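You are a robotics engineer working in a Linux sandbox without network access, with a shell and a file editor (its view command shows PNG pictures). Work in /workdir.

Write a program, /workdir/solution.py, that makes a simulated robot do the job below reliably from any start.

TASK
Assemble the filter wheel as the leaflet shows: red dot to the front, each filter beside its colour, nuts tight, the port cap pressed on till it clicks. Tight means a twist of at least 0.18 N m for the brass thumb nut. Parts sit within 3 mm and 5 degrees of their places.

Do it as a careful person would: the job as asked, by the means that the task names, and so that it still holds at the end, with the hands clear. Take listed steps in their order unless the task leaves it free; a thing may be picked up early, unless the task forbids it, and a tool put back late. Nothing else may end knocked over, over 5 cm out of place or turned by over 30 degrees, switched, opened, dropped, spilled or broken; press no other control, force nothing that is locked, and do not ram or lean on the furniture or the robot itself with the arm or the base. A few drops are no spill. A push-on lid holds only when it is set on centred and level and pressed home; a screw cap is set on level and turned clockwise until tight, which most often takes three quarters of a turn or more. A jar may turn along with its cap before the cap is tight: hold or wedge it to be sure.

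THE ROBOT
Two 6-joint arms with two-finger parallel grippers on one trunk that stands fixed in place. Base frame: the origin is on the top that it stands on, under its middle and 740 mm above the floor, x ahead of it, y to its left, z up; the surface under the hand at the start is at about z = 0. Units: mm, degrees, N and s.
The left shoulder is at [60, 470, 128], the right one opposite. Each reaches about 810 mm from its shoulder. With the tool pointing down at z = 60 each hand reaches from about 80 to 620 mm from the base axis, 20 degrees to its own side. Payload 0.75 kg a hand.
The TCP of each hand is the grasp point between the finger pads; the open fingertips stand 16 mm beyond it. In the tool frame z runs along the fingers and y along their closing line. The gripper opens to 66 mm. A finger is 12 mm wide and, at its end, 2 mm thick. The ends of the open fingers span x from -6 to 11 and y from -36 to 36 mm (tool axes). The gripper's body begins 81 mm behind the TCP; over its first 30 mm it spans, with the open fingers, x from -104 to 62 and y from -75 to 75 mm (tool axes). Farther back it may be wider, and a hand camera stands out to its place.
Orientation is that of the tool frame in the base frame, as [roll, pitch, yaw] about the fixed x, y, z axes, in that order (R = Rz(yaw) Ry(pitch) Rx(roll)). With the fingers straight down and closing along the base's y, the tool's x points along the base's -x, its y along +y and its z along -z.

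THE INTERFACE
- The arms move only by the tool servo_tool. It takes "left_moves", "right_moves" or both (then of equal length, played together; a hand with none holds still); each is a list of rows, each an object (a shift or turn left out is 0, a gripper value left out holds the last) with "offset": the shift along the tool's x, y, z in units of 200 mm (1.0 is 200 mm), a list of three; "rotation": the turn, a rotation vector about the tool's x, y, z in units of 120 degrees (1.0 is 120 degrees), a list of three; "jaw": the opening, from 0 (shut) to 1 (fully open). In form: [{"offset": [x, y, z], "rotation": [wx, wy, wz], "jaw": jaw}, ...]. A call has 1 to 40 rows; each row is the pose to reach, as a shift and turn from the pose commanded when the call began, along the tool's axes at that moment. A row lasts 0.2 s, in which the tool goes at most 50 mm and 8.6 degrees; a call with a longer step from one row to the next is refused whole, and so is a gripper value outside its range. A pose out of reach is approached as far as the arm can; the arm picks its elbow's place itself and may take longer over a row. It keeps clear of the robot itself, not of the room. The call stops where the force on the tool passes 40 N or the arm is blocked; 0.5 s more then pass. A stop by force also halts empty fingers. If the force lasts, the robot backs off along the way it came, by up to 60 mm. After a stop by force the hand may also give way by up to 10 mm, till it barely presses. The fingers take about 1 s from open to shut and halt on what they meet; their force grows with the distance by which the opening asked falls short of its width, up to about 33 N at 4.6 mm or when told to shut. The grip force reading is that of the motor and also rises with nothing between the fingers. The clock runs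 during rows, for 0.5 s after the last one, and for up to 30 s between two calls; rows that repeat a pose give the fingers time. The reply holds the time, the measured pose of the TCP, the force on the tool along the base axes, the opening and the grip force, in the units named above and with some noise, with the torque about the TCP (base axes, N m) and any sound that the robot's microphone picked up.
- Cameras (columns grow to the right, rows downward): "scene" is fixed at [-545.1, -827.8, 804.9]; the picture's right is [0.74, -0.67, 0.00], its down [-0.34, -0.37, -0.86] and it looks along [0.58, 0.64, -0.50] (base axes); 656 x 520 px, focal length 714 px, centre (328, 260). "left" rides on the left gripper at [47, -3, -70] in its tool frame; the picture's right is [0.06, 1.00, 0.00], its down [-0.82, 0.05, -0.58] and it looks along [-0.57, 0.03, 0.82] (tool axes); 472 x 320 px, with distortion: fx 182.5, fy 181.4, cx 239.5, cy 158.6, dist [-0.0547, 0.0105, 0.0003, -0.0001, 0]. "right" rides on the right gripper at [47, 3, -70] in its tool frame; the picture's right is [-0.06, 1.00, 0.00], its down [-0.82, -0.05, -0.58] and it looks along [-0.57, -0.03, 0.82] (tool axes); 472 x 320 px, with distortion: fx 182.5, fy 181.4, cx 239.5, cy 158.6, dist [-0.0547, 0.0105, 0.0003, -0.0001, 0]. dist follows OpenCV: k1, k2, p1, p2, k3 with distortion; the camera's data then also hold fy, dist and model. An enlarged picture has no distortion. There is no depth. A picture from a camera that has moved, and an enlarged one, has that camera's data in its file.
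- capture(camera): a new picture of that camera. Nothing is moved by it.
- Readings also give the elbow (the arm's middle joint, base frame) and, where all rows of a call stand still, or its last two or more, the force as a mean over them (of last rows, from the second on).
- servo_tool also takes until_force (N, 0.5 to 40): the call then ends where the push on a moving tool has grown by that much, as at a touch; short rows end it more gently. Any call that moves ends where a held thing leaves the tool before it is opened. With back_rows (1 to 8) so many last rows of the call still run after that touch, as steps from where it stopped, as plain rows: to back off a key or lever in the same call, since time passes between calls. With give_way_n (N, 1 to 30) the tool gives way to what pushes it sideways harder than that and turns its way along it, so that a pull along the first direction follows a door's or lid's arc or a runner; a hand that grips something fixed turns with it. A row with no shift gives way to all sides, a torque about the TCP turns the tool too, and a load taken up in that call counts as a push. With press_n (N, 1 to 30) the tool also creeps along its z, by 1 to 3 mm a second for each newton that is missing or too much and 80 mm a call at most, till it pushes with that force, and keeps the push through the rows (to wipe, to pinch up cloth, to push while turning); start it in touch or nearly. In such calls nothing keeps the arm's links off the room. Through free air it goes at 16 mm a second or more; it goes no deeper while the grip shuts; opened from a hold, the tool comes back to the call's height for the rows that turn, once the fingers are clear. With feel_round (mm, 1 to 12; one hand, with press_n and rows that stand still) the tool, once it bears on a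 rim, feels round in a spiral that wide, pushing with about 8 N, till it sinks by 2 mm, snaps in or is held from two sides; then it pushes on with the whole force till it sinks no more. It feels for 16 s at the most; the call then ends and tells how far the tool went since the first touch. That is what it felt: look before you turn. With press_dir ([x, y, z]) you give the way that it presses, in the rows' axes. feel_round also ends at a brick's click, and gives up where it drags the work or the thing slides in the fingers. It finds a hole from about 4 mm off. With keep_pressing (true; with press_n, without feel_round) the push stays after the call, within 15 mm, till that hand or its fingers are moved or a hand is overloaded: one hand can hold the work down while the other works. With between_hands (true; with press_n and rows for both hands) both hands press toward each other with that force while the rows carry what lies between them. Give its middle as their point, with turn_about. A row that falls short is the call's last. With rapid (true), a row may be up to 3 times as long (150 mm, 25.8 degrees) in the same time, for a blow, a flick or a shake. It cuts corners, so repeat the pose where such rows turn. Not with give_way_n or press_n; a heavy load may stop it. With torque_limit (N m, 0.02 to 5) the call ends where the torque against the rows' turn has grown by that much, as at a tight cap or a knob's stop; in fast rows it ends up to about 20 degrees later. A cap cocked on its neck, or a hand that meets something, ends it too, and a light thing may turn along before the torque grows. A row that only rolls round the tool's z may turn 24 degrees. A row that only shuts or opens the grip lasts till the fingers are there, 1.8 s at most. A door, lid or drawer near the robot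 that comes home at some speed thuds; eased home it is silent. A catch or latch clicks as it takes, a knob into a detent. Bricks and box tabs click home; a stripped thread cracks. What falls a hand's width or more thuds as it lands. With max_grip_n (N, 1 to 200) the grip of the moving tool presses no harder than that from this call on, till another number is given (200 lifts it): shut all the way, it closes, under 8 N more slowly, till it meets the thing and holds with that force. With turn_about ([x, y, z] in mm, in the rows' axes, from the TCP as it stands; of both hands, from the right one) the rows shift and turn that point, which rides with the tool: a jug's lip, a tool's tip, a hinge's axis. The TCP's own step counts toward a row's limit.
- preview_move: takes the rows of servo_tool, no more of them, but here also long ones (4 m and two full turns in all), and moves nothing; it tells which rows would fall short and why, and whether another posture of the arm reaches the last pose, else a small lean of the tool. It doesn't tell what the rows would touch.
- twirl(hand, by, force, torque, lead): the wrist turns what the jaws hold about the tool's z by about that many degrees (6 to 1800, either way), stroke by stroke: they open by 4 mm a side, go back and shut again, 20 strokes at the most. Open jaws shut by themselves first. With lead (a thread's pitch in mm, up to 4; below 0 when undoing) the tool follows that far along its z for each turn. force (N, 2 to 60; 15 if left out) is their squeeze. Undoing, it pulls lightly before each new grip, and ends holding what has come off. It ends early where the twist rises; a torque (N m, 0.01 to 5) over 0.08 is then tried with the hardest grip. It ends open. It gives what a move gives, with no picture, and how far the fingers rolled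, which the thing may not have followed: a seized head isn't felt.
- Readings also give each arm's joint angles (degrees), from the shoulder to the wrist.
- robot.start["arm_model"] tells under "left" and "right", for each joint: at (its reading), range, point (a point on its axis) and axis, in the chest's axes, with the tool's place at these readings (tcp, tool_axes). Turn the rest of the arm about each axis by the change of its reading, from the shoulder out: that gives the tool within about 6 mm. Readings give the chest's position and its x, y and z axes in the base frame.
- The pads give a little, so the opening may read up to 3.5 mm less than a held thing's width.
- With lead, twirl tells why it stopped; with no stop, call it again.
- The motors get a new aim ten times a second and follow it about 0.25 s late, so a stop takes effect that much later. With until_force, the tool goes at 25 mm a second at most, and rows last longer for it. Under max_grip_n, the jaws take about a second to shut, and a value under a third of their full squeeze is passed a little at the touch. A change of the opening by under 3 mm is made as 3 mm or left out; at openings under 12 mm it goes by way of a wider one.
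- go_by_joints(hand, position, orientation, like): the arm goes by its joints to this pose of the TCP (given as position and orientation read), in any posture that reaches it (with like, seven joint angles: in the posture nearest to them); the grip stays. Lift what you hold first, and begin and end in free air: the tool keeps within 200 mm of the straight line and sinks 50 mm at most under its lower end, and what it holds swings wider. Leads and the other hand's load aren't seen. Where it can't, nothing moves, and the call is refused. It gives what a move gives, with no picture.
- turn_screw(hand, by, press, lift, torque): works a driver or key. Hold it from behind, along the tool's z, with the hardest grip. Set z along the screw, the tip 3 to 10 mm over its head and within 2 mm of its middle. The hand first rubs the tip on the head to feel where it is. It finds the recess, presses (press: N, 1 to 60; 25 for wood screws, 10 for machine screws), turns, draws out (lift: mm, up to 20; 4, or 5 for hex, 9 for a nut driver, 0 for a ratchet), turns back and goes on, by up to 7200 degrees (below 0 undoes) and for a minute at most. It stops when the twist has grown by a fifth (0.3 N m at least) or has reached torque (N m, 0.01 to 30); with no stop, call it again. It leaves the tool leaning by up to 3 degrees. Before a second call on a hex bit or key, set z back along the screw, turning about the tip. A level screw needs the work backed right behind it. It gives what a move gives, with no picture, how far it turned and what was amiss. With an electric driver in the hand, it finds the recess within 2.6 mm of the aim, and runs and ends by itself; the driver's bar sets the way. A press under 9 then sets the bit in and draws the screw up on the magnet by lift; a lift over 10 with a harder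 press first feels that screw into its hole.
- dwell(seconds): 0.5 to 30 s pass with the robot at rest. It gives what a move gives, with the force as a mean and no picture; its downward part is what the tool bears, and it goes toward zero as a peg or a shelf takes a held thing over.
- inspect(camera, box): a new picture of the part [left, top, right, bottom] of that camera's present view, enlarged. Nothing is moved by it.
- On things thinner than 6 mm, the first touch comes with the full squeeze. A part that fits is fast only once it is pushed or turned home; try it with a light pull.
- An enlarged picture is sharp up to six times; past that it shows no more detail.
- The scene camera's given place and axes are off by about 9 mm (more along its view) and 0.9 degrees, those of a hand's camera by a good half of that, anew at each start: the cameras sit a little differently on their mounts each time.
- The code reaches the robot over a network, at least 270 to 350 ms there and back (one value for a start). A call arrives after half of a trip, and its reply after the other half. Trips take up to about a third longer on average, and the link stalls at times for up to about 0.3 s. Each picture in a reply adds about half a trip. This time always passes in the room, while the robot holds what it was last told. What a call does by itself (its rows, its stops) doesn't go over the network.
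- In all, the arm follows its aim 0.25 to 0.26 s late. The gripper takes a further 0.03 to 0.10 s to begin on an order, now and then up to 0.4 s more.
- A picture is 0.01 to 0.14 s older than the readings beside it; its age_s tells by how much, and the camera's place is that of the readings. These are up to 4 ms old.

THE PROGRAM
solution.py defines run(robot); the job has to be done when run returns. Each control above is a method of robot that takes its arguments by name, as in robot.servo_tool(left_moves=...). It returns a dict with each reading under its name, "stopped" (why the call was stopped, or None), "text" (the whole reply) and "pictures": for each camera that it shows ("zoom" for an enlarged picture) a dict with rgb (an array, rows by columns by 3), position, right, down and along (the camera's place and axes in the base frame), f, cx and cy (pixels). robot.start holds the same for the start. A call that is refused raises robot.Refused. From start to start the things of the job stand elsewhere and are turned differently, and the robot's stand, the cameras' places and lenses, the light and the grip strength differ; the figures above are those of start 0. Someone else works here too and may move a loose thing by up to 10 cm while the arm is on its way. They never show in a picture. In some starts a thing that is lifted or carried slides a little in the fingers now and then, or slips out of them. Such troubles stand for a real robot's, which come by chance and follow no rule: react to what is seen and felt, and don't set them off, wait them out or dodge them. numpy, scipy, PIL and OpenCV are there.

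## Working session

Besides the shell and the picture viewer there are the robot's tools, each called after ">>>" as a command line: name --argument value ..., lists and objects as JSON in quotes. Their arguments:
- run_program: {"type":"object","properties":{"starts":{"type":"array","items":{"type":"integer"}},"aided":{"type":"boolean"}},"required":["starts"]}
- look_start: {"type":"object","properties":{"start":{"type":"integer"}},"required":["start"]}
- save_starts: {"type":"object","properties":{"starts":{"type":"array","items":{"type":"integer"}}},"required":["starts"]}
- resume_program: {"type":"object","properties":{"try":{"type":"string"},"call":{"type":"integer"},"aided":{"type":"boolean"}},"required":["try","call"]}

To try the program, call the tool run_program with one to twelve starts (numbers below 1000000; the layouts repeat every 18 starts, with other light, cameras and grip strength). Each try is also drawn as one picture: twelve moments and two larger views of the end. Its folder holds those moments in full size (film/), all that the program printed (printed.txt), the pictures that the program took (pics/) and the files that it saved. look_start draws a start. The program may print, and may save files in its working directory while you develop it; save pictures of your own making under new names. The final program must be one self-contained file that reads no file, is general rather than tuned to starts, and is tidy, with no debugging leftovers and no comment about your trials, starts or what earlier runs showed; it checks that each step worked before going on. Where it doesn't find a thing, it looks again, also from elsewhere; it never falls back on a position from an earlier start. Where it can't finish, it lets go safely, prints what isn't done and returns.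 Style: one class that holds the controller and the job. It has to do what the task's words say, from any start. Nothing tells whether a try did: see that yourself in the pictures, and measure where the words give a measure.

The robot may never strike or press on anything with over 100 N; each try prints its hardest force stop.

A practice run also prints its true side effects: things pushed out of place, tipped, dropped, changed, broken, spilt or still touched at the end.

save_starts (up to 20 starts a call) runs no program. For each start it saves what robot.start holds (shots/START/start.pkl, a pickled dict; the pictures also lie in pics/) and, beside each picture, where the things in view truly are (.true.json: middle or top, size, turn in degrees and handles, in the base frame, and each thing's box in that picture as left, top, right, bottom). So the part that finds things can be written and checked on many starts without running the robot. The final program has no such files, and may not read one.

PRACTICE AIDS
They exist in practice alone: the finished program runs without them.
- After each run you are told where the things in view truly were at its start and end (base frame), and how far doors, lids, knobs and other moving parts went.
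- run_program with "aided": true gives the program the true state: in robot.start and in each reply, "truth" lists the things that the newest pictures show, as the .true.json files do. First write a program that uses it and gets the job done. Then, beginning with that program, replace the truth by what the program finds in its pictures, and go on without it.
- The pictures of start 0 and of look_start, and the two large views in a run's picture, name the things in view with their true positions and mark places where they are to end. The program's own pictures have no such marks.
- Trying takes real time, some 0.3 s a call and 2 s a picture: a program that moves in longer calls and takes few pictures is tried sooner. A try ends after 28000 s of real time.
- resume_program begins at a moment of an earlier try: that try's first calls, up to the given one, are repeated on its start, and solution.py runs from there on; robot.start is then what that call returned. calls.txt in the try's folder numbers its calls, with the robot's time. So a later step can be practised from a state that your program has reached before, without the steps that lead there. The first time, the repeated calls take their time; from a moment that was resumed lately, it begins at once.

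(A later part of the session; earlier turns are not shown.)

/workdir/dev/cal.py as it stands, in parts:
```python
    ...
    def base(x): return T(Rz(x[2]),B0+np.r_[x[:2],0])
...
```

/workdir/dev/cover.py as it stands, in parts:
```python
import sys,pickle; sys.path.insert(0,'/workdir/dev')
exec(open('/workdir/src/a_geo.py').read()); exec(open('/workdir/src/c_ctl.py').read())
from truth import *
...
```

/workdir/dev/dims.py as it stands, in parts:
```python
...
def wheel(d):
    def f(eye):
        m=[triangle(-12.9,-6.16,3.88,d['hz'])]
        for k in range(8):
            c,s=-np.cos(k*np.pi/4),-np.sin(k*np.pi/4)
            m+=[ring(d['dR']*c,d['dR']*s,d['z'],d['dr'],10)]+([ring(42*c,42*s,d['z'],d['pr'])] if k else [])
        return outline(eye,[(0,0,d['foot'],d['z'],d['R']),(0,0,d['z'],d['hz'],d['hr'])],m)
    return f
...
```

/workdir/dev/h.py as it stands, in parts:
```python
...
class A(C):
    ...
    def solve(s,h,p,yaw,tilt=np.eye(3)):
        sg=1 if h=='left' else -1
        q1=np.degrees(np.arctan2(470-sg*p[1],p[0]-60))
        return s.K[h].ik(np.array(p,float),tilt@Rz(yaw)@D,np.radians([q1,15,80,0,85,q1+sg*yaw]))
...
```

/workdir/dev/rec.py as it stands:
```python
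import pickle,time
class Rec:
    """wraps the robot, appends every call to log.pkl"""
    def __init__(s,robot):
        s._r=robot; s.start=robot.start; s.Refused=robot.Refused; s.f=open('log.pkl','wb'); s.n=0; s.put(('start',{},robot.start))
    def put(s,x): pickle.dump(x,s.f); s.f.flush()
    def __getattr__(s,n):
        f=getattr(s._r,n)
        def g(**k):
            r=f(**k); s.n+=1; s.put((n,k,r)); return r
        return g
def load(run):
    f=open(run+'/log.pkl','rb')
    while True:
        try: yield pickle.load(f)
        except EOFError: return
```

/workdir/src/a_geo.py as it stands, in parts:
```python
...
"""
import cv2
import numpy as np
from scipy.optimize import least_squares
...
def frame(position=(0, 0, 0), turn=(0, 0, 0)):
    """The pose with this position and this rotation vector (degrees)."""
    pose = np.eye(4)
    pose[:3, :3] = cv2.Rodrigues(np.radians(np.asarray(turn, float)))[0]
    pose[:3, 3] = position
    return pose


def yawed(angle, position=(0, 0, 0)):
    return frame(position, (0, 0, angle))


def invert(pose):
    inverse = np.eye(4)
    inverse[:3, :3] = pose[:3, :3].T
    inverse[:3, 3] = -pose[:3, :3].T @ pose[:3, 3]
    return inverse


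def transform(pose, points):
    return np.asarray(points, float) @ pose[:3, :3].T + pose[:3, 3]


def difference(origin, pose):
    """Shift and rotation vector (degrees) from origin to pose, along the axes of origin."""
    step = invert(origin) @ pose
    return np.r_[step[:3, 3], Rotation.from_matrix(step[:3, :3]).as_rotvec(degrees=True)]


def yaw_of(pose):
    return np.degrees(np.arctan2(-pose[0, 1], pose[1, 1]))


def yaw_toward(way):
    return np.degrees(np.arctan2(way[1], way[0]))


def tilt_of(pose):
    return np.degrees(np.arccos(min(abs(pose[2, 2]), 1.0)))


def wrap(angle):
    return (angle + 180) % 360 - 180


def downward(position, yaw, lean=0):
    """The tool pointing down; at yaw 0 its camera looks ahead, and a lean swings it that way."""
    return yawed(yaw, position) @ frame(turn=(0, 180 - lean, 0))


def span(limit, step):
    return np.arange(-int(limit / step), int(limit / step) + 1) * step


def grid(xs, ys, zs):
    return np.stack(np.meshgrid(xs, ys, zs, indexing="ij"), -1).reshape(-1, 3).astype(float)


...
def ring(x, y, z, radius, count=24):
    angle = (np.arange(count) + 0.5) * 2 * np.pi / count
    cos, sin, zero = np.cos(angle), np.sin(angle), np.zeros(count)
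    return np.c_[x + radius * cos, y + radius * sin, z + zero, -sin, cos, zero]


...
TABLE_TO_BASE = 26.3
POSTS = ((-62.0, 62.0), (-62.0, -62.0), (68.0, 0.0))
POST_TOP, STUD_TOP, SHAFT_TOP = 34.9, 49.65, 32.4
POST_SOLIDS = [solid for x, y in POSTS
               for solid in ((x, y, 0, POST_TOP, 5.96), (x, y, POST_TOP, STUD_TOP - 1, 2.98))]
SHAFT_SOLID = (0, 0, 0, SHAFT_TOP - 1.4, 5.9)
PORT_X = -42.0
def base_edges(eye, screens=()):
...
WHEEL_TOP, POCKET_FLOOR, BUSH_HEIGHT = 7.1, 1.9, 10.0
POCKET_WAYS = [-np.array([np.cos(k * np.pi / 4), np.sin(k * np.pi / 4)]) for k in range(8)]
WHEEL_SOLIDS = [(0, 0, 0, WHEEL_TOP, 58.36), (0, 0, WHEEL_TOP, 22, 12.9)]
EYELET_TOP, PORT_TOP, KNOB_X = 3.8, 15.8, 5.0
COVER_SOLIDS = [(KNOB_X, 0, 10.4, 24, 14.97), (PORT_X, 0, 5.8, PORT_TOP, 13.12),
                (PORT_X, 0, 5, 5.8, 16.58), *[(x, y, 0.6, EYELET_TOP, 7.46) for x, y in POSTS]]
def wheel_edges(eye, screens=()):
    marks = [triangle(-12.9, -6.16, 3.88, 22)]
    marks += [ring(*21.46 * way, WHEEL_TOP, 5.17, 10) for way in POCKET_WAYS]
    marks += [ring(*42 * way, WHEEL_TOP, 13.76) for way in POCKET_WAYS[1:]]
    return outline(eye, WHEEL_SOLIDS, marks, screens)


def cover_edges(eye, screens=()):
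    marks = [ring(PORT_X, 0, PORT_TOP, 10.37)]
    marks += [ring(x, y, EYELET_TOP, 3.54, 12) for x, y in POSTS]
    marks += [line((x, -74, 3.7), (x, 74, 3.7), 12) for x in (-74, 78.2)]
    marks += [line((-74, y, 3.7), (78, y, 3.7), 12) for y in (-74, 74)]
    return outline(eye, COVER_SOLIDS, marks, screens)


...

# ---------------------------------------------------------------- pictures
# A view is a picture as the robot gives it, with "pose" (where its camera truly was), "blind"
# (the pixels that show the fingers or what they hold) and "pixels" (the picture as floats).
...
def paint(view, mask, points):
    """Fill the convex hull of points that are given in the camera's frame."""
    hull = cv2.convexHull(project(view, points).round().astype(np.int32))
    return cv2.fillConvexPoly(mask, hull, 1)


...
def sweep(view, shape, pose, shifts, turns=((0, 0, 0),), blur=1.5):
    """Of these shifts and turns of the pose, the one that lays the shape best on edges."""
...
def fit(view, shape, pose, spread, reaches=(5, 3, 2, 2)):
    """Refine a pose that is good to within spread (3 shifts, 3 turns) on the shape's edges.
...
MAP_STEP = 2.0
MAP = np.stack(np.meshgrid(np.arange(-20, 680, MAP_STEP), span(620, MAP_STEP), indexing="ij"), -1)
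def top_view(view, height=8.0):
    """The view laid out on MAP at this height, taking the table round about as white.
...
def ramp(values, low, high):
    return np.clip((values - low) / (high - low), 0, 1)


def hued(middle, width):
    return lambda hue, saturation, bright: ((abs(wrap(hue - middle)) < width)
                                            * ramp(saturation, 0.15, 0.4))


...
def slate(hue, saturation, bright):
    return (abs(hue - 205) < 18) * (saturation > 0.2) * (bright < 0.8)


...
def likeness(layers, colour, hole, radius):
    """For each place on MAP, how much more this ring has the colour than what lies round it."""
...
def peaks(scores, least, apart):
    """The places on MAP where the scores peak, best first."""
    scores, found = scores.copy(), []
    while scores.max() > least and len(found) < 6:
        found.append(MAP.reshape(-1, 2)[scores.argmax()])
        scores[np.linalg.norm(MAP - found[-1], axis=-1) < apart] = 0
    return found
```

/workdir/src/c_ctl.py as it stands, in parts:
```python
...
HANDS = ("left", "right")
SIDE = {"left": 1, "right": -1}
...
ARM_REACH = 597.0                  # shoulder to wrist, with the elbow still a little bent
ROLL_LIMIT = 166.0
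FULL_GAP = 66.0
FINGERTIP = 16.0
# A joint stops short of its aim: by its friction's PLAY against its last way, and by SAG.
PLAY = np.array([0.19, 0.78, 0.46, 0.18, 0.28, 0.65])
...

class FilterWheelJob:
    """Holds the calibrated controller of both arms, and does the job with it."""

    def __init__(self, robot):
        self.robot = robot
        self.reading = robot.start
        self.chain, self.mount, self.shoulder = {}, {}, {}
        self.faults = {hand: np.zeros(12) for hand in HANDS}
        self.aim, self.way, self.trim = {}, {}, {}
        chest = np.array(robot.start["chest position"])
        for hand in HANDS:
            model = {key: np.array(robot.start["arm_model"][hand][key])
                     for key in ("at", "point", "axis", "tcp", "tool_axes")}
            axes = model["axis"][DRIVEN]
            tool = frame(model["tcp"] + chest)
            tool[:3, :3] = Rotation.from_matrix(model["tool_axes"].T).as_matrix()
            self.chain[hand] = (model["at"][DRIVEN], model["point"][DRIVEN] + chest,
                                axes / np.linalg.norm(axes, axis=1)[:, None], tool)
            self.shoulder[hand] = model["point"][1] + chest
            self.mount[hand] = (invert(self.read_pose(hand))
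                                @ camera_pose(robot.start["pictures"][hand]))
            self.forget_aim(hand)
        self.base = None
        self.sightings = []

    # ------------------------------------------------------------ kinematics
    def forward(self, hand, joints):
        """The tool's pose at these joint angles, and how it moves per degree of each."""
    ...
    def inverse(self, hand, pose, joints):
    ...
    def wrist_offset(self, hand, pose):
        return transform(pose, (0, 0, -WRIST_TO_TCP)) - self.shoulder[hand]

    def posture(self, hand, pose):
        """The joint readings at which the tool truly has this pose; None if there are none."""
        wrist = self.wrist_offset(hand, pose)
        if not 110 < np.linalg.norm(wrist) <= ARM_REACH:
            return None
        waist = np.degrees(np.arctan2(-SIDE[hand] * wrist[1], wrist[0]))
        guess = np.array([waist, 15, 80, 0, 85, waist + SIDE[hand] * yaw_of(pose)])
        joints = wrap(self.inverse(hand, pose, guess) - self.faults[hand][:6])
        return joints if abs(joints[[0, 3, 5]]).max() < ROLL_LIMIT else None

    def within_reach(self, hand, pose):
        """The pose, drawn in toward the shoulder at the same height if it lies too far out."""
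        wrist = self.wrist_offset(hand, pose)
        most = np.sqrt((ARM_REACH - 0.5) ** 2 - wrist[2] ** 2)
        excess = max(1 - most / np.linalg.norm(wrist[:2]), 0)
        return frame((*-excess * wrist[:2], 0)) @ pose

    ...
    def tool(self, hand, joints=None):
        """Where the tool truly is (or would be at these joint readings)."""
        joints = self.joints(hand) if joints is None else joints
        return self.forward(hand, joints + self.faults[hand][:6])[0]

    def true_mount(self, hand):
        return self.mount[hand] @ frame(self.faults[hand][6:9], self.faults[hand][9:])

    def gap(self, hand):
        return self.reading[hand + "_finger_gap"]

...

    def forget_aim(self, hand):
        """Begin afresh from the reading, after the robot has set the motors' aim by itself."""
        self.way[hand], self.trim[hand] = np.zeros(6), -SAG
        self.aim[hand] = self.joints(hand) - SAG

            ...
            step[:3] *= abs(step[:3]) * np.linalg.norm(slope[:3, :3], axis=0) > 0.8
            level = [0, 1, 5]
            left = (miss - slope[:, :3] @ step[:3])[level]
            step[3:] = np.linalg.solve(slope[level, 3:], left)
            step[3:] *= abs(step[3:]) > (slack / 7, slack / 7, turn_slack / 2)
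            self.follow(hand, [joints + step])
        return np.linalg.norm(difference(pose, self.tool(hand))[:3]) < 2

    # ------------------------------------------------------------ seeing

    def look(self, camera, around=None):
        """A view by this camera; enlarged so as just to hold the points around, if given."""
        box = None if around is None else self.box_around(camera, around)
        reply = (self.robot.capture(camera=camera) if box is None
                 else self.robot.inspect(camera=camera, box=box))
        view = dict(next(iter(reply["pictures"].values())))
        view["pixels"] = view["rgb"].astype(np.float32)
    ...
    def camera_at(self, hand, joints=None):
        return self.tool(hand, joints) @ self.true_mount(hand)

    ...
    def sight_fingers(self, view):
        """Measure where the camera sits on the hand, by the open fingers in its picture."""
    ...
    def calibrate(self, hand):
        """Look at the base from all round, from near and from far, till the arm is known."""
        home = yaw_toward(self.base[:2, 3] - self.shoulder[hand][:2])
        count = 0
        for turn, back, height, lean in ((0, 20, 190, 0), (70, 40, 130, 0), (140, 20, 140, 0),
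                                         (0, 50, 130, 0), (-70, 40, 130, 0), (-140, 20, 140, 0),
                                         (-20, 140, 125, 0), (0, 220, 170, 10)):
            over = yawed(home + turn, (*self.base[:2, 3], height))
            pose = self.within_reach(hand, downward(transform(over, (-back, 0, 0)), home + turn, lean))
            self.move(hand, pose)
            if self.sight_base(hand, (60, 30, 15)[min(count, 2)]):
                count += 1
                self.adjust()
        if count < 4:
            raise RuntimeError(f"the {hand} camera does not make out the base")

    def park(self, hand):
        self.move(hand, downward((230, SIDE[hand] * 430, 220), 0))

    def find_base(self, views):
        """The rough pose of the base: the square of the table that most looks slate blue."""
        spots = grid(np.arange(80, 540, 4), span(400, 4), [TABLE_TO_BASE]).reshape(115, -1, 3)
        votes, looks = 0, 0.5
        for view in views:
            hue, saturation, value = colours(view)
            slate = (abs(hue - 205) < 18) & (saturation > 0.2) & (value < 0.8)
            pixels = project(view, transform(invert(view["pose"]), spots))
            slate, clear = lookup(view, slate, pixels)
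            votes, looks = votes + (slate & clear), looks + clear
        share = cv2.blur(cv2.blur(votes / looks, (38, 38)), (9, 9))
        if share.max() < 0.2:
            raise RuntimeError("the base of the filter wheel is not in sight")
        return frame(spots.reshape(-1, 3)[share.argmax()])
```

View /tmp/m.png

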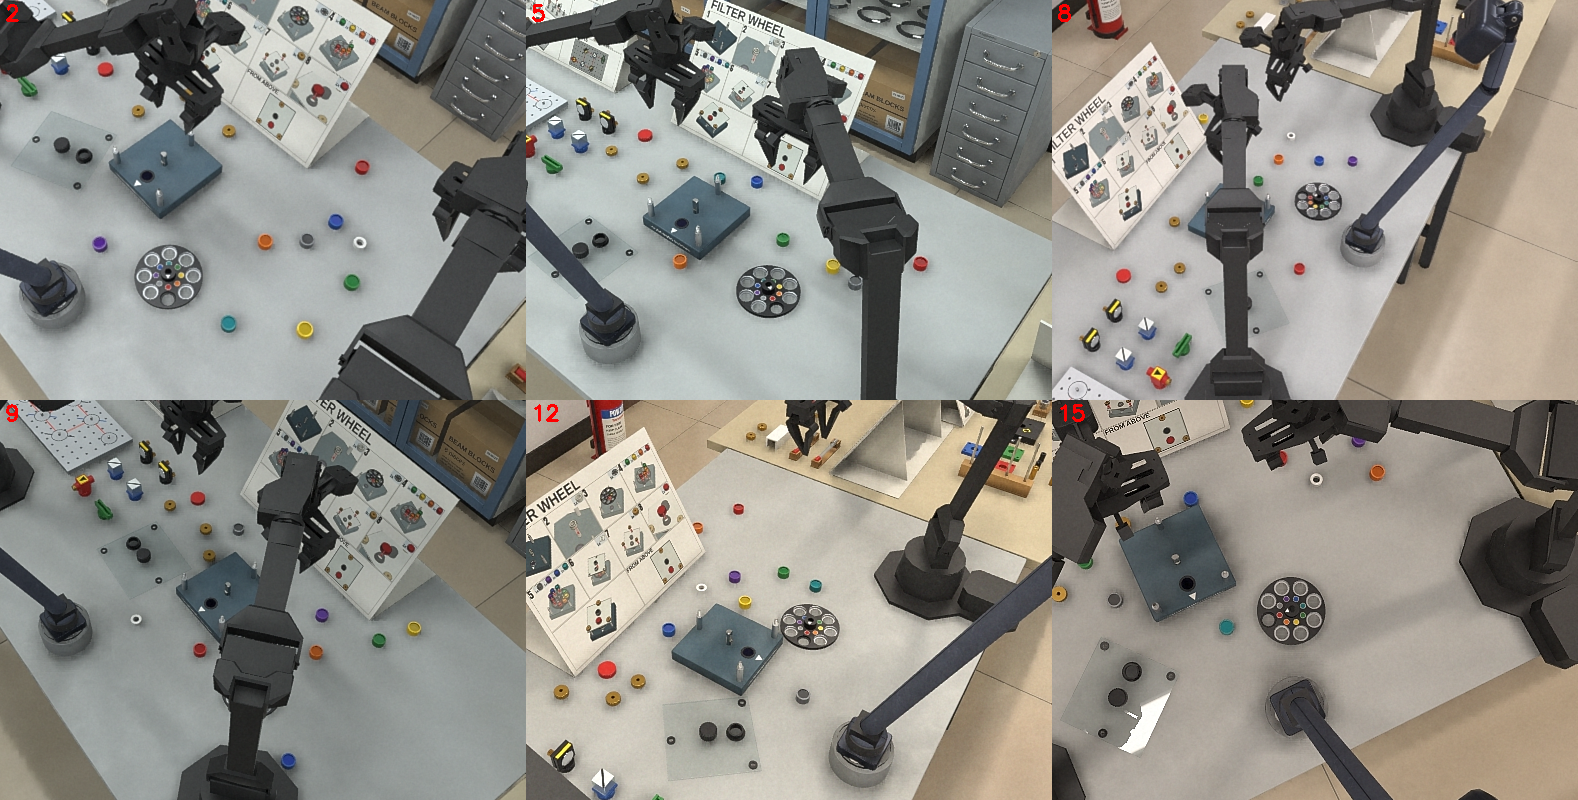

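```bash
cd /workdir && python3 - <<'E'
import pickle
s=pickle.load(open('shots/0/start.pkl','rb'))
print(s['arm_model']['left']['range'],s['arm_model']['right']['range']); print(s.keys())
E
python3 - <<'E'
import re
p='/workdir/src/c_ctl.py'; s=open(p).read()
a=s.index('# A joint stops short'); b=s.index('class FilterWheelJob')
s=s[:a]+'''TRAVEL = 135.0                     # the TCP's height between places
# A joint's aim differs from its reading by LAG, and by the friction's PLAY along its last way.
LAG = np.array([0.0, -0.5, -0.42, 0.0, -0.08, 0.0])
PLAY = np.array([0.11, 0.6, 0.38, 0.1, 0.15, 0.1])
SHAKE = np.array([0.6, 1.56, -1.08, 0.66, 0.78, 1.08])      # a swing that frees it from friction


'''+s[b:]
s=s.replace("self.aim, self.way, self.trim = {}, {}, {}","self.aim = {}")
s=s.replace("""            self.forget_aim(hand)
        self.base = None
        self.sightings = []
""","""            self.aim[hand] = self.joints(hand) + LAG
        self.sightings = []
        self.base = self.wheel = self.cover = None
        self.layers, self.clutter, self.surveys = [], [], 0
        self.fitted = []
""")
a=s.index('    def posture('); b=s.index('    def within_reach')
s=s[:a]+'''    def rough_posture(self, hand, pose):
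        wrist = self.wrist_offset(hand, pose)
        waist = np.degrees(np.arctan2(-SIDE[hand] * wrist[1], wrist[0]))
        return np.array([waist, 15, 80, 0, 85, wrap(waist + SIDE[hand] * yaw_of(pose))])

    def can_reach(self, hand, pose):
        return (110 < np.linalg.norm(self.wrist_offset(hand, pose)) <= ARM_REACH - 4
                and abs(self.rough_posture(hand, pose)[5]) < ROLL_LIMIT)

    def posture(self, hand, pose):
        """The joint readings at which the tool truly has this pose."""
        if np.linalg.norm(self.wrist_offset(hand, pose)) > ARM_REACH + 2:
            raise RuntimeError(f"the {hand} arm cannot reach {pose[:3, 3].round()}")
        return self.inverse(hand, pose, self.rough_posture(hand, pose)) - self.faults[hand][:6]

'''+s[b:]
s=s.replace("ROLL_LIMIT = 166.0","ROLL_LIMIT = 155.0")
a=s.index('    def forget_aim('); b=s.index('    # ------------------------------------------------------------ seeing')
s=s[:a]+'''    def learn_aim(self, hand, lead=0, share=1.0):
        """Correct what is believed of the motors' aim by where the joints have come to rest."""
        surprise = self.joints(hand) + LAG + lead - self.aim[hand]
        self.aim[hand] = self.aim[hand] + surprise - (1 - share) * surprise.clip(-0.6, 0.6)

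    def servo(self, hand, aims, gap=None, **options):
        """Give the motors these aims, one to a row."""
        first = difference(*(self.forward(hand, aim)[0] for aim in (self.aim[hand], aims[0])))
        count = int(max(np.linalg.norm(first[:3]) / 45, np.linalg.norm(first[3:]) / 8)) + 1
        aims = [*np.linspace(self.aim[hand], aims[0], count + 1)[1:], *aims[1:]]
        while aims:
            batch, aims = aims[:24], aims[24:]
            origin = self.forward(hand, self.aim[hand])[0]
            steps = [difference(origin, self.forward(hand, aim)[0]) for aim in batch]
            rows = [{"offset": (step[:3] / 200).tolist(), "rotation": (step[3:] / 120).tolist()}
                    for step in steps]
            if gap is not None:
                rows[0]["jaw"] = float(np.clip(gap / FULL_GAP, 0, 1))
            self.reading = self.robot.servo_tool(**{hand + "_moves": rows}, **options)
            self.aim[hand] = batch[-1]
            if self.reading["stopped"]:
                self.learn_aim(hand)
                raise RuntimeError(f"the {hand} arm was stopped: {self.reading['stopped']}")

    def set_gap(self, hand, gap):
        self.servo(hand, [self.aim[hand]], gap)

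    def follow(self, hand, path, gap=None, free=True):
        """Run through these joint readings, leading each joint by its play."""
        aims, last, way = [], self.joints(hand), np.zeros(6)
        for joints in path:
            moving = abs(joints - last) > 0.012
            way = np.where(moving, np.sign(joints - last), way)
            last = np.where(moving, joints, last)
            aims.append(joints + LAG + way * PLAY)
        self.servo(hand, aims + aims[-1:], gap)
        if free:
            self.learn_aim(hand, way * PLAY, 0.35)

    def move(self, hand, pose, stride=28.0, **options):
        """Go to the pose along a straight line, by stride mm a row."""
        start, end = self.joints(hand), self.posture(hand, pose)
        origin = self.tool(hand, start)[:3, 3]
        shares = np.linspace(0, 1, 9)
        swing = [self.tool(hand, start + share * (end - start)) for share in shares]
        turn = 8 * max(np.linalg.norm(difference(*pair)[3:]) for pair in zip(swing, swing[1:]))
        count = int(max(np.linalg.norm(pose[:3, 3] - origin) / stride, turn / 6)) + 1
        path = []
        for share in np.arange(1, count) / count:
            joints = start + share * (end - start) + self.faults[hand][:6]
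            between = self.forward(hand, joints)[0]
            between[:3, 3] = origin + share * (pose[:3, 3] - origin)
            between = self.within_reach(hand, between)
            path.append(self.inverse(hand, between, joints) - self.faults[hand][:6])
        self.follow(hand, path + [end], **options)

    def rise(self, hand, height=TRAVEL, **options):
        """Go straight up, at first slowly, if the TCP is below this height."""
        pose = self.tool(hand)
        if pose[2, 3] < height - 5:
            for by, stride in ((min(20, height - pose[2, 3]), 8), (height - pose[2, 3], 28)):
                self.move(hand, self.within_reach(hand, raised(pose, by)), stride, **options)

    def travel(self, hand, pose, **options):
        """Go to the pose by way of the travel height, with the other arm out of the way."""
        for other in HANDS:
            if other != hand and SIDE[other] * self.tool(other)[1, 3] < 400:
                self.park(other)
        self.rise(hand)
        self.move(hand, self.within_reach(hand, raised(pose, max(TRAVEL - pose[2, 3], 0))), **options)
        if pose[2, 3] < TRAVEL:
            self.move(hand, self.within_reach(hand, pose), 20)

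    def park(self, hand):
        self.rise(hand)
        self.move(hand, downward((260, SIDE[hand] * 430, 220), 0))

    def arrive(self, hand, pose, slack=(1.5, 2.5, 1.6)):
        """Come down onto the pose, and anew if the joints stick too far from it."""
        for _ in range(5):
            self.move(hand, self.within_reach(hand, raised(pose, 12)), 15)
            self.move(hand, pose, 5)
            dbg("arrive", difference(pose, self.tool(hand)))
            if (abs(difference(pose, self.tool(hand))[:3]) < slack).all():
                break

    def line_up(self, hand, pose, slack=0.35, turn_slack=1.0):
        """From just above, line the tool up so that the shoulder alone can lower it to the pose.

        The joints stick and slip by a millimetre or so, and land more exactly from a dying swing.
        The wrist makes up for what the arm has missed.
        """
        goal = self.posture(hand, pose)
        slope = self.forward(hand, goal)[1]
        slope = slope - np.outer(slope[:, 1], slope[2] / slope[2, 1])
        level = [0, 1, 5]
        for _ in range(10):
            joints = self.joints(hand)
            step = (goal - joints) * (1, 0, 1, 1, 1, 1)
            miss = slope @ step
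            dbg("line", miss, self.tool(hand)[2, 3] - pose[2, 3])
            if np.hypot(*miss[:2]) < slack and abs(miss[5]) < turn_slack and abs(miss[3:5]).max() < 1:
                break
            step[:3] *= abs(step[:3]) * np.linalg.norm(slope[:2, :3], axis=0) > 1.5
            step[3:] = np.linalg.solve(slope[level, 3:], (miss - slope[:, :3] @ step[:3])[level])
            step[3:] *= abs(step[3:]) > (slack / 6, slack / 6, turn_slack / 2)
            swings = [SHAKE * (step != 0) * (1 - row / 12) * (-1) ** (row // 2) for row in range(13)]
            self.servo(hand, joints + step + LAG + np.array(swings))
            believed = self.aim[hand]
            self.learn_aim(hand, share=0.5)
            self.aim[hand] = np.where(step != 0, self.aim[hand], believed)

'''+s[b:]
a=s.index('    def park(self, hand):\n        self.move(hand, downward((230'); s=s[:a].rstrip()+'\n'
s=s.replace("""            pose = self.within_reach(hand, downward(transform(over, (-back, 0, 0)), home + turn, lean))
            self.move(hand, pose)
""","""            pose = downward(transform(over, (-back, 0, 0)), home + turn, lean)
            self.move(hand, self.within_reach(hand, pose))
""")
open(p,'w').write(s)

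p='/workdir/src/a_geo.py'; s=open(p).read()
s=s.replace('''def invert(pose):''','''def raised(pose, by):
    return frame((0, 0, by)) @ pose


def invert(pose):''')
s=s.replace('''import cv2
import numpy''','''from collections import namedtuple

import cv2
import numpy''')
s=s.replace('''# ---------------------------------------------------------------- pictures
''','''def hand_points(gap):
    """Points on the outside of the fingers, the hand's camera and the gripper's body."""
    points = [grid((25, 47, 70), (-22, 0, 22), [-46]),
              grid(np.linspace(-104, 62, 7), span(75, 25), [-81])]
    for rise, thickness in ((0, 2), (7, 4.5), (14, 7.2), (26, 12), (36, 20), (46, 29), (60, 45)):
        across = np.linspace(-2 - rise / 3, 9 + min(rise, 25) / 5, 4)
        points.append(grid(across, (-gap / 2 - thickness, gap / 2 + thickness), [16 - rise]))
    return np.vstack(points)


def placed(pose, solids):
    return [(*transform(pose, (x, y, foot)), top + pose[2, 3], radius)
            for x, y, foot, top, radius in solids]


def crowding(points, solids, margin):
    """A measure of how far the points come within margin of the solids."""
    x, y, _, top, radius = np.transpose(solids)
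    aside = np.hypot(points[:, :1] - x, points[:, 1:2] - y) - radius
    room = np.maximum(aside, points[:, 2:] - top).min(1)
    return (np.maximum(1 - room / margin, 0) ** 2).sum()


# ---------------------------------------------------------------- pictures
''')
open(p,'w').write(s)
E
cat > /workdir/src/b_parts.py <<'E'


def at(image, spots):
    """The values of an image laid out on MAP at these places."""
    index = ((np.asarray(spots)[..., :2] - MAP[0, 0]) / MAP_STEP).round().astype(int)
    index = index.clip(0, np.array(MAP.shape[:2]) - 1)
    return image[index[..., 0], index[..., 1]]


# ---------------------------------------------------------------- the parts
# A part is found as a ring (hole, radius) of its colour, and is gripped where it is width wide,
# with the TCP at grip. It belongs at seat on its carrier, which it first meets entry mm higher.

Part = namedtuple("Part", "name edges colour hole radius extent width grip carrier seat entry")

CELL_COLOURS = {"red": hued(0, 10), "orange": hued(22, 10), "yellow": hued(51, 8),
                "green": hued(130, 22), "teal": hued(183, 14), "blue": hued(227, 15),
                "purple": hued(267, 20), "grey": greyish}
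BUSH = Part("bush", bush_edges, whitish, 6.5, 11.5, 11, 22, (0, 0, 18.7),
            "base", (0, 0, 0), SHAFT_TOP)
WHEEL = Part("wheel", wheel_edges, blackish, 0, 58, 59, 25.8, (0, 0, 27.5),
             "base", (0, 0, BUSH_HEIGHT), SHAFT_TOP - BUSH_HEIGHT)
CELLS = [Part(f"{name} cell", cell_edges, colour, 0, 11 if name == "grey" else 12.7, 13, 25.4,
              (0, 0, 24.2), "wheel", (*42 * way, POCKET_FLOOR), WHEEL_TOP - POCKET_FLOOR)
         for (name, colour), way in zip(CELL_COLOURS.items(), POCKET_WAYS)]
COVER = Part("cover", cover_edges, blackish, 0, 15, 108, 30, (KNOB_X, 0, 29),
             "base", (0, 0, POST_TOP), STUD_TOP - POST_TOP)
NUTS = [Part(f"{name} nut", nut_edges, hued(39, 9), 0, 12.8, 13, 25.8, (0, 0, 20),
             "base", (*post, POST_TOP + EYELET_TOP), STUD_TOP - POST_TOP - EYELET_TOP)
        for name, post in zip(("left", "right", "back"), POSTS)]
CAP = Part("port cap", cap_edges, hued(0, 10), 0, 16.8, 17, 33.6, (0, 0, 19.5),
           "cover", (PORT_X, 0, 5.8), PORT_TOP - 5.8)
STEPS = [BUSH, WHEEL, *CELLS, COVER, *NUTS, CAP]
KEYED = (WHEEL, COVER)
E
cat > /workdir/src/d_job.py <<'E'

    # ------------------------------------------------------------ the table

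    def survey(self):
        """Look over the whole table with both hands, each time from other places than before."""
        views = []
        for hand in HANDS:
            for x, y, yaw in SURVEYS[self.surveys % len(SURVEYS)]:
                self.travel(hand, downward((x, SIDE[hand] * y, 220), SIDE[hand] * yaw), gap=FULL_GAP)
                views.append(self.look(hand))
        self.surveys += 1
        self.park(HANDS[-1])
        return views

    def chart(self, views):
        """Lay the views out on the map, and note where things stand on the table."""
        self.layers = [top_view(dict(view, pose=self.camera_at(view["camera"], view["joints"])))
                       for view in views]
        votes = sum(weight * ((saturation > 0.25) | (abs(bright - 0.92) > 0.32))
                    for _, saturation, bright, weight in self.layers)
        taken = (votes / (sum(layer[3] for layer in self.layers) + 1e-3) > 0.55).astype(np.uint8)
        taken = cv2.morphologyEx(taken, cv2.MORPH_OPEN, np.ones((2, 2)))[::2, ::2] > 0
        self.clutter = MAP[::2, ::2][taken]

    def find_base(self):
        """The rough pose of the base: the square of the table that most looks slate blue."""
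        votes = sum(slate(*layer[:3]) * layer[3] for layer in self.layers)
        share = votes / (sum(layer[3] for layer in self.layers) + 0.02) * (MAP[..., 0] < 520)
        spots = peaks(cv2.blur(cv2.blur(share, (75, 75)), (15, 15)), 0.2, 1000)
        return frame((*spots[0], TABLE_TO_BASE)) if spots else None

    def prepare(self):
        """Survey the table, and calibrate both arms against the base."""
        for hand in HANDS:
            self.park(hand)
            if not any(self.sight_fingers(self.look(hand)) for _ in range(3)):
                raise RuntimeError(f"the {hand} camera does not make out its fingers")
        for _ in SURVEYS:
            views = self.survey()
            self.chart(views)
            self.base = self.find_base()
            if self.base is not None:
                break
        else:
            raise RuntimeError("the base of the filter wheel is not in sight")
        for hand in HANDS:
            self.calibrate(hand)
            self.park(hand)
        self.chart(views)

    def assembly(self):
        """The solids of the base's posts and of the parts that are on it."""
        solids = placed(self.base, [*POST_SOLIDS, SHAFT_SOLID])
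        for part in self.fitted:
            own = {WHEEL: WHEEL_SOLIDS, COVER: COVER_SOLIDS}.get(part, [(0, 0, 0, 15, part.extent)])
            solids += placed(self.seat_of(part), own)
        return solids

    def obstacles(self, spot, spared=0.0):
        """The solids near the spot, leaving out loose things within spared mm of it."""
        slab = [(x, y, -TABLE_TO_BASE, 0, 12) for x, y, _ in grid(span(68, 17), span(68, 17), [0])]
        leaflet = [(210 + 0.73 * z, y, 0, z, 15) for z, y, _ in grid(range(0, 240, 20), span(210, 21), [0])]
        distance = np.linalg.norm(self.clutter - spot[:2], axis=1)
        loose = self.clutter[(distance > spared) & (distance < spared + 90)
                             & (abs(self.clutter - self.base[:2, 3]).max(1) > 95)]
        return np.array([*ROBOT_SOLIDS, *self.assembly(), *placed(self.base, slab),
                         *placed(frame((*self.base[:2, 3], 0)), leaflet),
                         *[(x, y, 0, CLUTTER_HEIGHT, 2) for x, y in loose]])

    def candidates(self, part, layers):
        """Places on the table that look like the part, the likeliest first."""
        scores = likeness(layers, part.colour, part.hole, part.radius)
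        offset = abs(MAP - self.base[:2, 3])
        scores[offset.max(-1) < 76 + min(part.extent, 60)] = 0
        scores[(MAP[..., 0] > self.base[0, 3] + 205) & (offset[..., 1] < 200)] = 0
        for x, y, _, _, radius in ROBOT_SOLIDS:
            scores[np.linalg.norm(MAP - (x, y), axis=-1) < radius + min(part.extent, 60)] = 0
        scores *= 1 - 0.5 * ramp(MAP[..., 1] - self.base[1, 3], 260, 340)
        return peaks(scores, 0.1, 1.5 * part.radius)

    def examine(self, hand, part, spot):
        """The pose of the part if it lies at this spot below the hand, else None."""
        wide = top_view(self.look(hand), part.grip[2] - FINGERTIP + 5)
        scores = likeness([wide], part.colour, part.hole, part.radius)
        scores[np.linalg.norm(MAP - spot, axis=-1) > 20] = 0
        spots = peaks(scores, 0.08, 100)
        if not spots:
            dbg("examine", part.name, spot, "no colour")
            return None
        anchor = frame((*spots[0], 0))
        reach = part.extent + 12
        view = self.look(hand, transform(anchor, grid((-reach, reach), (-reach, reach), (0, 15))))
        own = frame((-part.grip[0], 0, 0))
        turns = grid([0], [0], span(180, 4) if part in KEYED else [0])
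        shifted = lambda eye: part.edges(eye - own[:3, 3]) + (*own[:3, 3], 0, 0, 0)
        pose = sweep(view, shifted, anchor, grid(span(8, 1), span(8, 1), [0]) if part not in KEYED
                     else grid(span(10, 2), span(10, 2), [0]), turns, 2.5) @ own
        spread = (3, 3, 1, 0.5, 0.5, 3 if part in KEYED else 0.1)
        pose, match, _ = fit(view, part.edges, pose, spread, (8, 5, 3, 2.5))
        if part is WHEEL:
            pose = self.red_to_front(view, pose)
            pose, match, _ = fit(view, part.edges, pose, spread)
        dbg("examine", part.name, spot, scores.max(), match, pose[:3, 3], yaw_of(pose))
        return pose if match > 0.6 else None

    def red_to_front(self, view, wheel):
        """Of the wheel's eight like turns, the one that has its dots where they belong."""
        tones = top_view(view, wheel[2, 3] + WHEEL_TOP)
        dots = transform(wheel, [(*21.46 * way, 0) for way in POCKET_WAYS])
        tones = [at(tone, dots) for tone in tones[:3]]
        likes = np.array([colour(*tones) for colour in list(CELL_COLOURS.values())[:7]])
        turn = np.argmax([np.trace(np.roll(likes, -k, axis=1)) for k in range(8)])
        return wheel @ yawed(45 * turn)

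    def find(self, part):
        """Find the part on the table and measure it from close by."""
        for attempt in range(3):
            if attempt:
                self.chart(self.survey())
            for spot in self.candidates(part, self.layers)[:4]:
                choice = self.choose_grip(part, frame((spot[0] - part.grip[0], spot[1], 0)))
                if choice is None:
                    continue
                hand, grip = choice
                self.travel(hand, raised(grip, 85 - grip[2, 3]), gap=FULL_GAP)
                pose = self.examine(hand, part, spot)
                if pose is not None:
                    return pose
        raise RuntimeError(f"the {part.name} is not to be found")

    # ------------------------------------------------------------ choosing

    def seat_of(self, part):
        return getattr(self, part.carrier) @ frame(part.seat)

    def strain(self, hand, pose):
        """A small cost for a wrist that is rolled far round."""
        return (self.rough_posture(hand, pose)[5] / ROLL_LIMIT) ** 4

    def choose_seating(self, hand, part, held):
        """The cost and the pose of the tool that best sets the held part on its seat."""
        solids, points = np.array(self.assembly()), hand_points(part.width + 2 * RELEASE)
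        best = np.inf, None
        for turn in [0] if part in KEYED else range(0, 360, 10):
            pose = self.seat_of(part) @ yawed(turn) @ invert(held)
            if self.can_reach(hand, raised(pose, part.entry + HOVER)):
                cost = self.strain(hand, pose) + 5 * crowding(transform(pose, points), solids, 4)
                if part is COVER:
                    cost += 3 * (1 - held[0, 0] * -1)
                best = min(best, (cost, pose), key=lambda option: option[0])
        return best

    def choose_grip(self, part, lying):
        """The hand and the pose that best take the part, if it can be, straight to its seat."""
        spot = transform(lying, part.grip)
        solids = self.obstacles(spot, part.extent + 10)
        points = hand_points(part.width + 2 * OPENING)
        shift = frame((0 if part in NUTS else -PAD_MIDDLE, 0, 0))
        best = np.inf, None
        for hand in HANDS:
            onward = None
            for lean in (0, 7, 14):
                for yaw in range(0, 360, 15):
                    grip = downward(spot, yaw, lean) @ shift
                    if not self.can_reach(hand, raised(grip, 12)):
                        continue
                    if part in KEYED or onward is None:
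                        onward = self.choose_seating(hand, part, invert(grip) @ lying)[0]
                    cost = (self.strain(hand, grip) + crowding(transform(grip, points), solids, 10)
                            + (FERRY_COST + lean if lean else min(onward, FERRY_COST))
                            + np.linalg.norm(self.wrist_offset(hand, grip)) / 300)
                    best = min(best, (cost, (hand, grip)), key=lambda option: option[0])
        return best[1]

    # ------------------------------------------------------------ handling

    def holds(self, hand, part):
        return -4.5 < self.gap(hand) - part.width < 1.5

    def sight_held(self, hand, part, held):
        """Where the part is in the hand, when it was last at held."""
        reach = part.extent + 5
        box = grid((-reach, reach), (-reach, reach), (0, 18))
        view = self.look(hand, transform(self.tool(hand) @ held, box))
        view["pose"] = self.true_mount(hand)
        turn = 3 if part in KEYED else 0.1
        pose = sweep(view, part.edges, held, grid(span(4, 0.7), span(4, 0.7), span(3, 1)), blur=2.5)
        pose, match, _ = fit(view, part.edges, pose, (2, 2, 2, 3, 3, turn), (8, 5, 3, 2.5))
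        dbg("held", match, difference(held, pose), pose[:3, 3])
        return pose if match > 0.5 else held

    def pick(self, hand, part, lying, grip):
        """Take the part up. Gives its pose in the hand."""
        here = self.tool(hand)
        if np.linalg.norm(difference(here, grip)[[0, 1, 5]]) > 40:
            self.travel(hand, raised(grip, 85 - grip[2, 3]))
        self.move(hand, self.within_reach(hand, raised(grip, 45)), gap=part.width + 2 * OPENING)
        self.arrive(hand, grip)
        self.set_gap(hand, 0)
        dbg("gripped", self.gap(hand))
        if not self.holds(hand, part):
            raise RuntimeError(f"the fingers have not got the {part.name}")
        held = invert(self.tool(hand)) @ lying
        held[1, 3] -= transform(held, part.grip)[1]
        self.clutter = self.clutter[np.linalg.norm(self.clutter - lying[:2, 3], axis=1) > part.extent + 10]
        self.rise(hand)
        return held

    def let_go(self, hand, part):
        """Take the load off the arm, open the fingers a little and go up."""
        self.servo(hand, [self.joints(hand) + LAG])
        self.set_gap(hand, part.width + 2 * RELEASE)
        pose = self.tool(hand)
        self.move(hand, self.within_reach(hand, raised(pose, 22)), 6)

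    def free_spot(self, hand, part, held):
        """The pose at which the hand can set the part down within reach of a hand that fits it."""
        upright = invert(downward(part.grip, 0))
        fitters = [other for other in HANDS if part in KEYED and self.can_reach_seat(other, part)
                   or self.choose_seating(other, part, upright)[1] is not None]
        rim = np.vstack([ring(0, 0, 0, share * (part.extent + 10))[:, :3] for share in (0.3, 0.65, 1)])
        now = self.tool(hand) @ held
        best = np.inf, None
        for spot in grid(range(100, 460, 12), span(300, 12), [0]):
            if not any(np.linalg.norm(spot[:2] - self.shoulder[other][:2]) < 560 for other in fitters):
                continue
            way = yaw_toward(spot[:2] - self.shoulder[hand][:2]) - yaw_of(self.tool(hand))
            lying = yawed(yaw_of(now) + way, spot)
            pose = lying @ invert(held)
            if not self.can_reach(hand, raised(pose, 25)):
                continue
            cost = np.linalg.norm(spot - now[:3, 3]) / 300
            if cost > best[0]:
                continue
            points = np.vstack([rim + spot, transform(pose, hand_points(part.width + 2 * OPENING))])
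            cost += crowding(points, self.obstacles(spot), 20)
            best = min(best, (cost, pose), key=lambda option: option[0])
        dbg("free", best[0], best[1][:3, 3])
        return best[1]

    def can_reach_seat(self, hand, part):
        spot = transform(self.seat_of(part), part.grip) + (0, 0, part.entry + HOVER)
        return self.can_reach(hand, downward(spot, yaw_toward(spot - self.shoulder[hand])))

    def ferry(self, hand, part, held):
        """Set the part down where it can be taken better. Gives the place."""
        pose = self.free_spot(hand, part, held)
        self.travel(hand, raised(pose, 45))
        held, lying = self.sight_held(hand, part, held), pose @ held
        pose = lying @ invert(held)
        self.move(hand, self.within_reach(hand, raised(pose, 12)), 15)
        self.move(hand, raised(pose, -3), 4, free=False)
        self.let_go(hand, part)
        return transform(lying, part.grip)[:2]

    def sight_carrier(self, hand, part, held):
        """Measure from here the thing that the part goes on."""
        pose = getattr(self, part.carrier)
        view = self.look(hand, transform(pose, grid((-70, 70), (-70, 70), (0, 30))))
        if held is not None and part is not COVER:
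            body = np.vstack([ring(0, 0, z, part.extent + 1)[:, :3] for z in (-1, 16)])
            mask = paint(view, view["blind"].astype(np.uint8),
                         transform(invert(self.true_mount(hand)) @ held, body))
            view["blind"] = mask > 0
        others = placed(invert(pose), self.assembly())
        if part.carrier == "wheel":
            cells = [(*cell.seat[:2], WHEEL_TOP, POCKET_FLOOR + 15, 12.7) for cell in self.fitted if cell in CELLS]
            shape = lambda eye: wheel_edges(eye, cells + others[:6])
            pose = sweep(view, shape, pose, np.zeros((1, 3)), grid([0], [0], span(15, 1)))
        elif part.carrier == "cover":
            shape = lambda eye: cover_edges(eye)
        else:
            shape = lambda eye: base_edges(eye, others[7:])
        found, match, _ = fit(view, shape, pose, (1, 1, 1, 0.3, 0.3, 1))
        dbg("carrier", part.carrier, match, difference(getattr(self, part.carrier) @ frame(part.seat), found @ frame(part.seat)))
        return found if match > 0.55 else None

    def insert(self, hand, part, held):
        """Set the held part on its seat."""
        goal = self.choose_seating(hand, part, held)[1]
        turn = yaw_of(goal @ held) - yaw_of(self.seat_of(part))
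        self.travel(hand, raised(goal, part.entry + 35))
        held = self.sight_held(hand, part, held)
        carrier = self.sight_carrier(hand, part, held)
        if carrier is None:
            carrier = getattr(self, part.carrier)
        if part.carrier == "wheel":
            self.wheel = carrier
        seat = yawed(yaw_of(carrier) + turn, transform(carrier, part.seat))
        goal = seat @ invert(held)
        entry = raised(goal, part.entry)
        self.move(hand, raised(entry, HOVER), 8)
        self.line_up(hand, entry, turn_slack=0.25 if part is COVER else 1.0)
        joints = self.joints(hand)
        slope = self.forward(hand, joints)[1]
        drop = self.tool(hand)[2, 3] - entry[2, 3] + 3
        down = np.eye(6)[1] / -slope[2, 1]
        self.follow(hand, [joints + down * depth for depth in np.linspace(0, drop, 5)[1:]], free=False)
        dbg("entered", difference(entry, self.tool(hand)), self.reading[hand + "_ft_force"])
        shift = self.joints(hand) - self.posture(hand, raised(entry, self.tool(hand)[2, 3] - entry[2, 3]))
        depths = np.arange(self.tool(hand)[2, 3] - goal[2, 3] - 3, -7, -3.0)
        self.follow(hand, [self.posture(hand, raised(goal, depth)) + shift for depth in depths], free=False)
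        dbg("seated", difference(goal, self.tool(hand)), self.reading[hand + "_ft_force"], self.reading["text"][-150:] if "click" in self.reading["text"] else "")
        return seat, goal

    def sight_seated(self, hand, part, seat):
        """How far the part is from its seat."""
        self.move(hand, self.within_reach(hand, raised(self.tool(hand), 25)), gap=FULL_GAP)
        reach = part.extent + 8
        view = self.look(hand, transform(seat, grid((-reach, reach), (-reach, reach), (0, 18))))
        pose, match, _ = fit(view, part.edges, seat, (2, 2, 3, 4, 4, 3 if part in KEYED else 0.1), (8, 5, 3, 2.5))
        dbg("check", match, difference(seat, pose))
        return pose

    def install(self, part):
        lying = self.find(part)
        for _ in range(3):
            hand, grip = self.choose_grip(part, lying)
            held = self.pick(hand, part, lying, grip)
            if tilt_of(grip) < 1 and self.choose_seating(hand, part, held)[1] is not None:
                break
            spot = self.ferry(hand, part, held)
            hand, grip = self.choose_grip(part, frame((*spot, 0)))
            self.travel(hand, raised(grip, 85 - grip[2, 3]), gap=FULL_GAP)
            lying = self.examine(hand, part, spot)
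        seat, goal = self.insert(hand, part, held)
        if part in NUTS:
            self.screw(hand, part, goal)
        elif part is CAP:
            self.press(hand, part, goal)
        self.let_go(hand, part)
        pose = self.sight_seated(hand, part, seat)
        if part is WHEEL:
            self.wheel = pose
        if part is COVER:
            self.cover = pose
        self.fitted.append(part)

    def screw(self, hand, part, goal):
        self.servo(hand, [self.joints(hand) + LAG + (0, 0.6, 0, 0, 0, 0)])
        for _ in range(3):
            self.reading = self.robot.twirl(hand=hand, by=1800, torque=0.25, lead=1.0)
            self.learn_aim(hand)
            dbg("twirl", difference(goal, self.tool(hand)), self.reading["stopped"], self.reading["text"][:500])
            if self.reading["stopped"]:
                break

    def press(self, hand, part, goal):
        self.servo(hand, [self.aim[hand]] * 8, press_n=28)
        dbg("press", difference(goal, self.tool(hand)), self.reading["text"])
        self.learn_aim(hand)
E
cat > /workdir/src/const.txt <<'E'
HOVER = 9.0                        # how far above its entry a part is lined up
OPENING, RELEASE = 8.0, 3.5        # the room beside each finger, in taking and in letting go
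PAD_MIDDLE = 2.5
FERRY_COST = 30.0
CLUTTER_HEIGHT = 45.0
ROBOT_SOLIDS = [(0, 0, 0, 70, 47), (-10, 0, 0, 400, 32),
                *[(60, y, 0, top, radius) for y in (-470, 470) for top, radius in ((20, 100), (170, 60))]]
SURVEYS = [((90, 270, 0), (170, 170, -130), (230, 130, 0), (370, 130, 0), (450, 320, 0), (250, 330, 0)),
           ((200, 300, 160), (220, 130, 180), (360, 60, 180), (400, 280, 180), (430, 170, 50), (300, 380, 60))]
E
python3 - <<'E'
p='/workdir/src/c_ctl.py'; s=open(p).read()
s=s.replace("# A joint's aim differs",open('/workdir/src/const.txt').read()+"# A joint's aim differs"); open(p,'w').write(s)
E
rm src/const.txt
cat > /workdir/src/z_dev.py <<'E'


import sys, pickle, time, traceback; sys.path.insert(0, '/workdir/dev')
from rec import Rec
LOG = open('dbg.txt', 'w'); J = None
def dbg(*a):
    np.set_printoptions(precision=2, suppress=True, linewidth=200)
    print(f"[{J.robot.n} t{J.reading['clock']:.0f}]", *[f"{x:.2f}" if isinstance(x, (float, np.floating)) else x for x in a], file=LOG, flush=True)
def snap(name):
    d = {k: v for k, v in J.__dict__.items() if k not in ('robot', 'reading', 'fitted')}
    d['fitted'] = [p.name for p in J.fitted]; d['layers'] = [[np.float16(x) for x in l] for l in d['layers']] if not J.fitted else None
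    pickle.dump(d, open(f'state_{J.robot.n}.pkl', 'wb')); dbg('==== ' + name)
def run(robot):
    global J
    J = FilterWheelJob(Rec(robot))
    try:
        J.prepare()
        for part in STEPS:
            snap(part.name); J.install(part)
        for h in HANDS: J.park(h)
    except Exception:
        dbg(traceback.format_exc()); print(traceback.format_exc()[-300:])
    print(len(J.fitted), 'cpu', round(time.process_time()))
E
cat > /workdir/build.sh <<'E'
cd /workdir; cat src/a_geo.py src/b_parts.py src/c_ctl.py src/d_job.py src/${1:-z_dev}.py > solution.py; python3 -m pyflakes solution.py 2>/dev/null; python3 -c "import ast;ast.parse(open('solution.py').read())"
E
sh build.sh; du -sh runs; df -h /workdir | tail -1
```

```text
[[-175.0, 175.0], [-104.0, 70.0], [0.0, 0.0], [2.0, 178.0], [-175.0, 175.0], [-105.0, 126.0], [-175.0, 175.0]] [[-175.0, 175.0], [-104.0, 70.0], [0.0, 0.0], [2.0, 178.0], [-175.0, 175.0], [-105.0, 126.0], [-175.0, 175.0]]
dict_keys(['stopped', 'text', 'clock', 'left_position', 'left_orientation', 'left_ft_force', 'left_ft_torque', 'left_finger_gap', 'left_gripper_force', 'left_joint angles', 'left_elbow', 'right_position', 'right_orientation', 'right_ft_force', 'right_ft_torque', 'right_finger_gap', 'right_gripper_force', 'right_joint angles', 'right_elbow', 'chest position', 'chest axes', 'pictures', 'arm_model'])
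969M	runs
/dev/vda        252G  2.6G   79G   4% /
```

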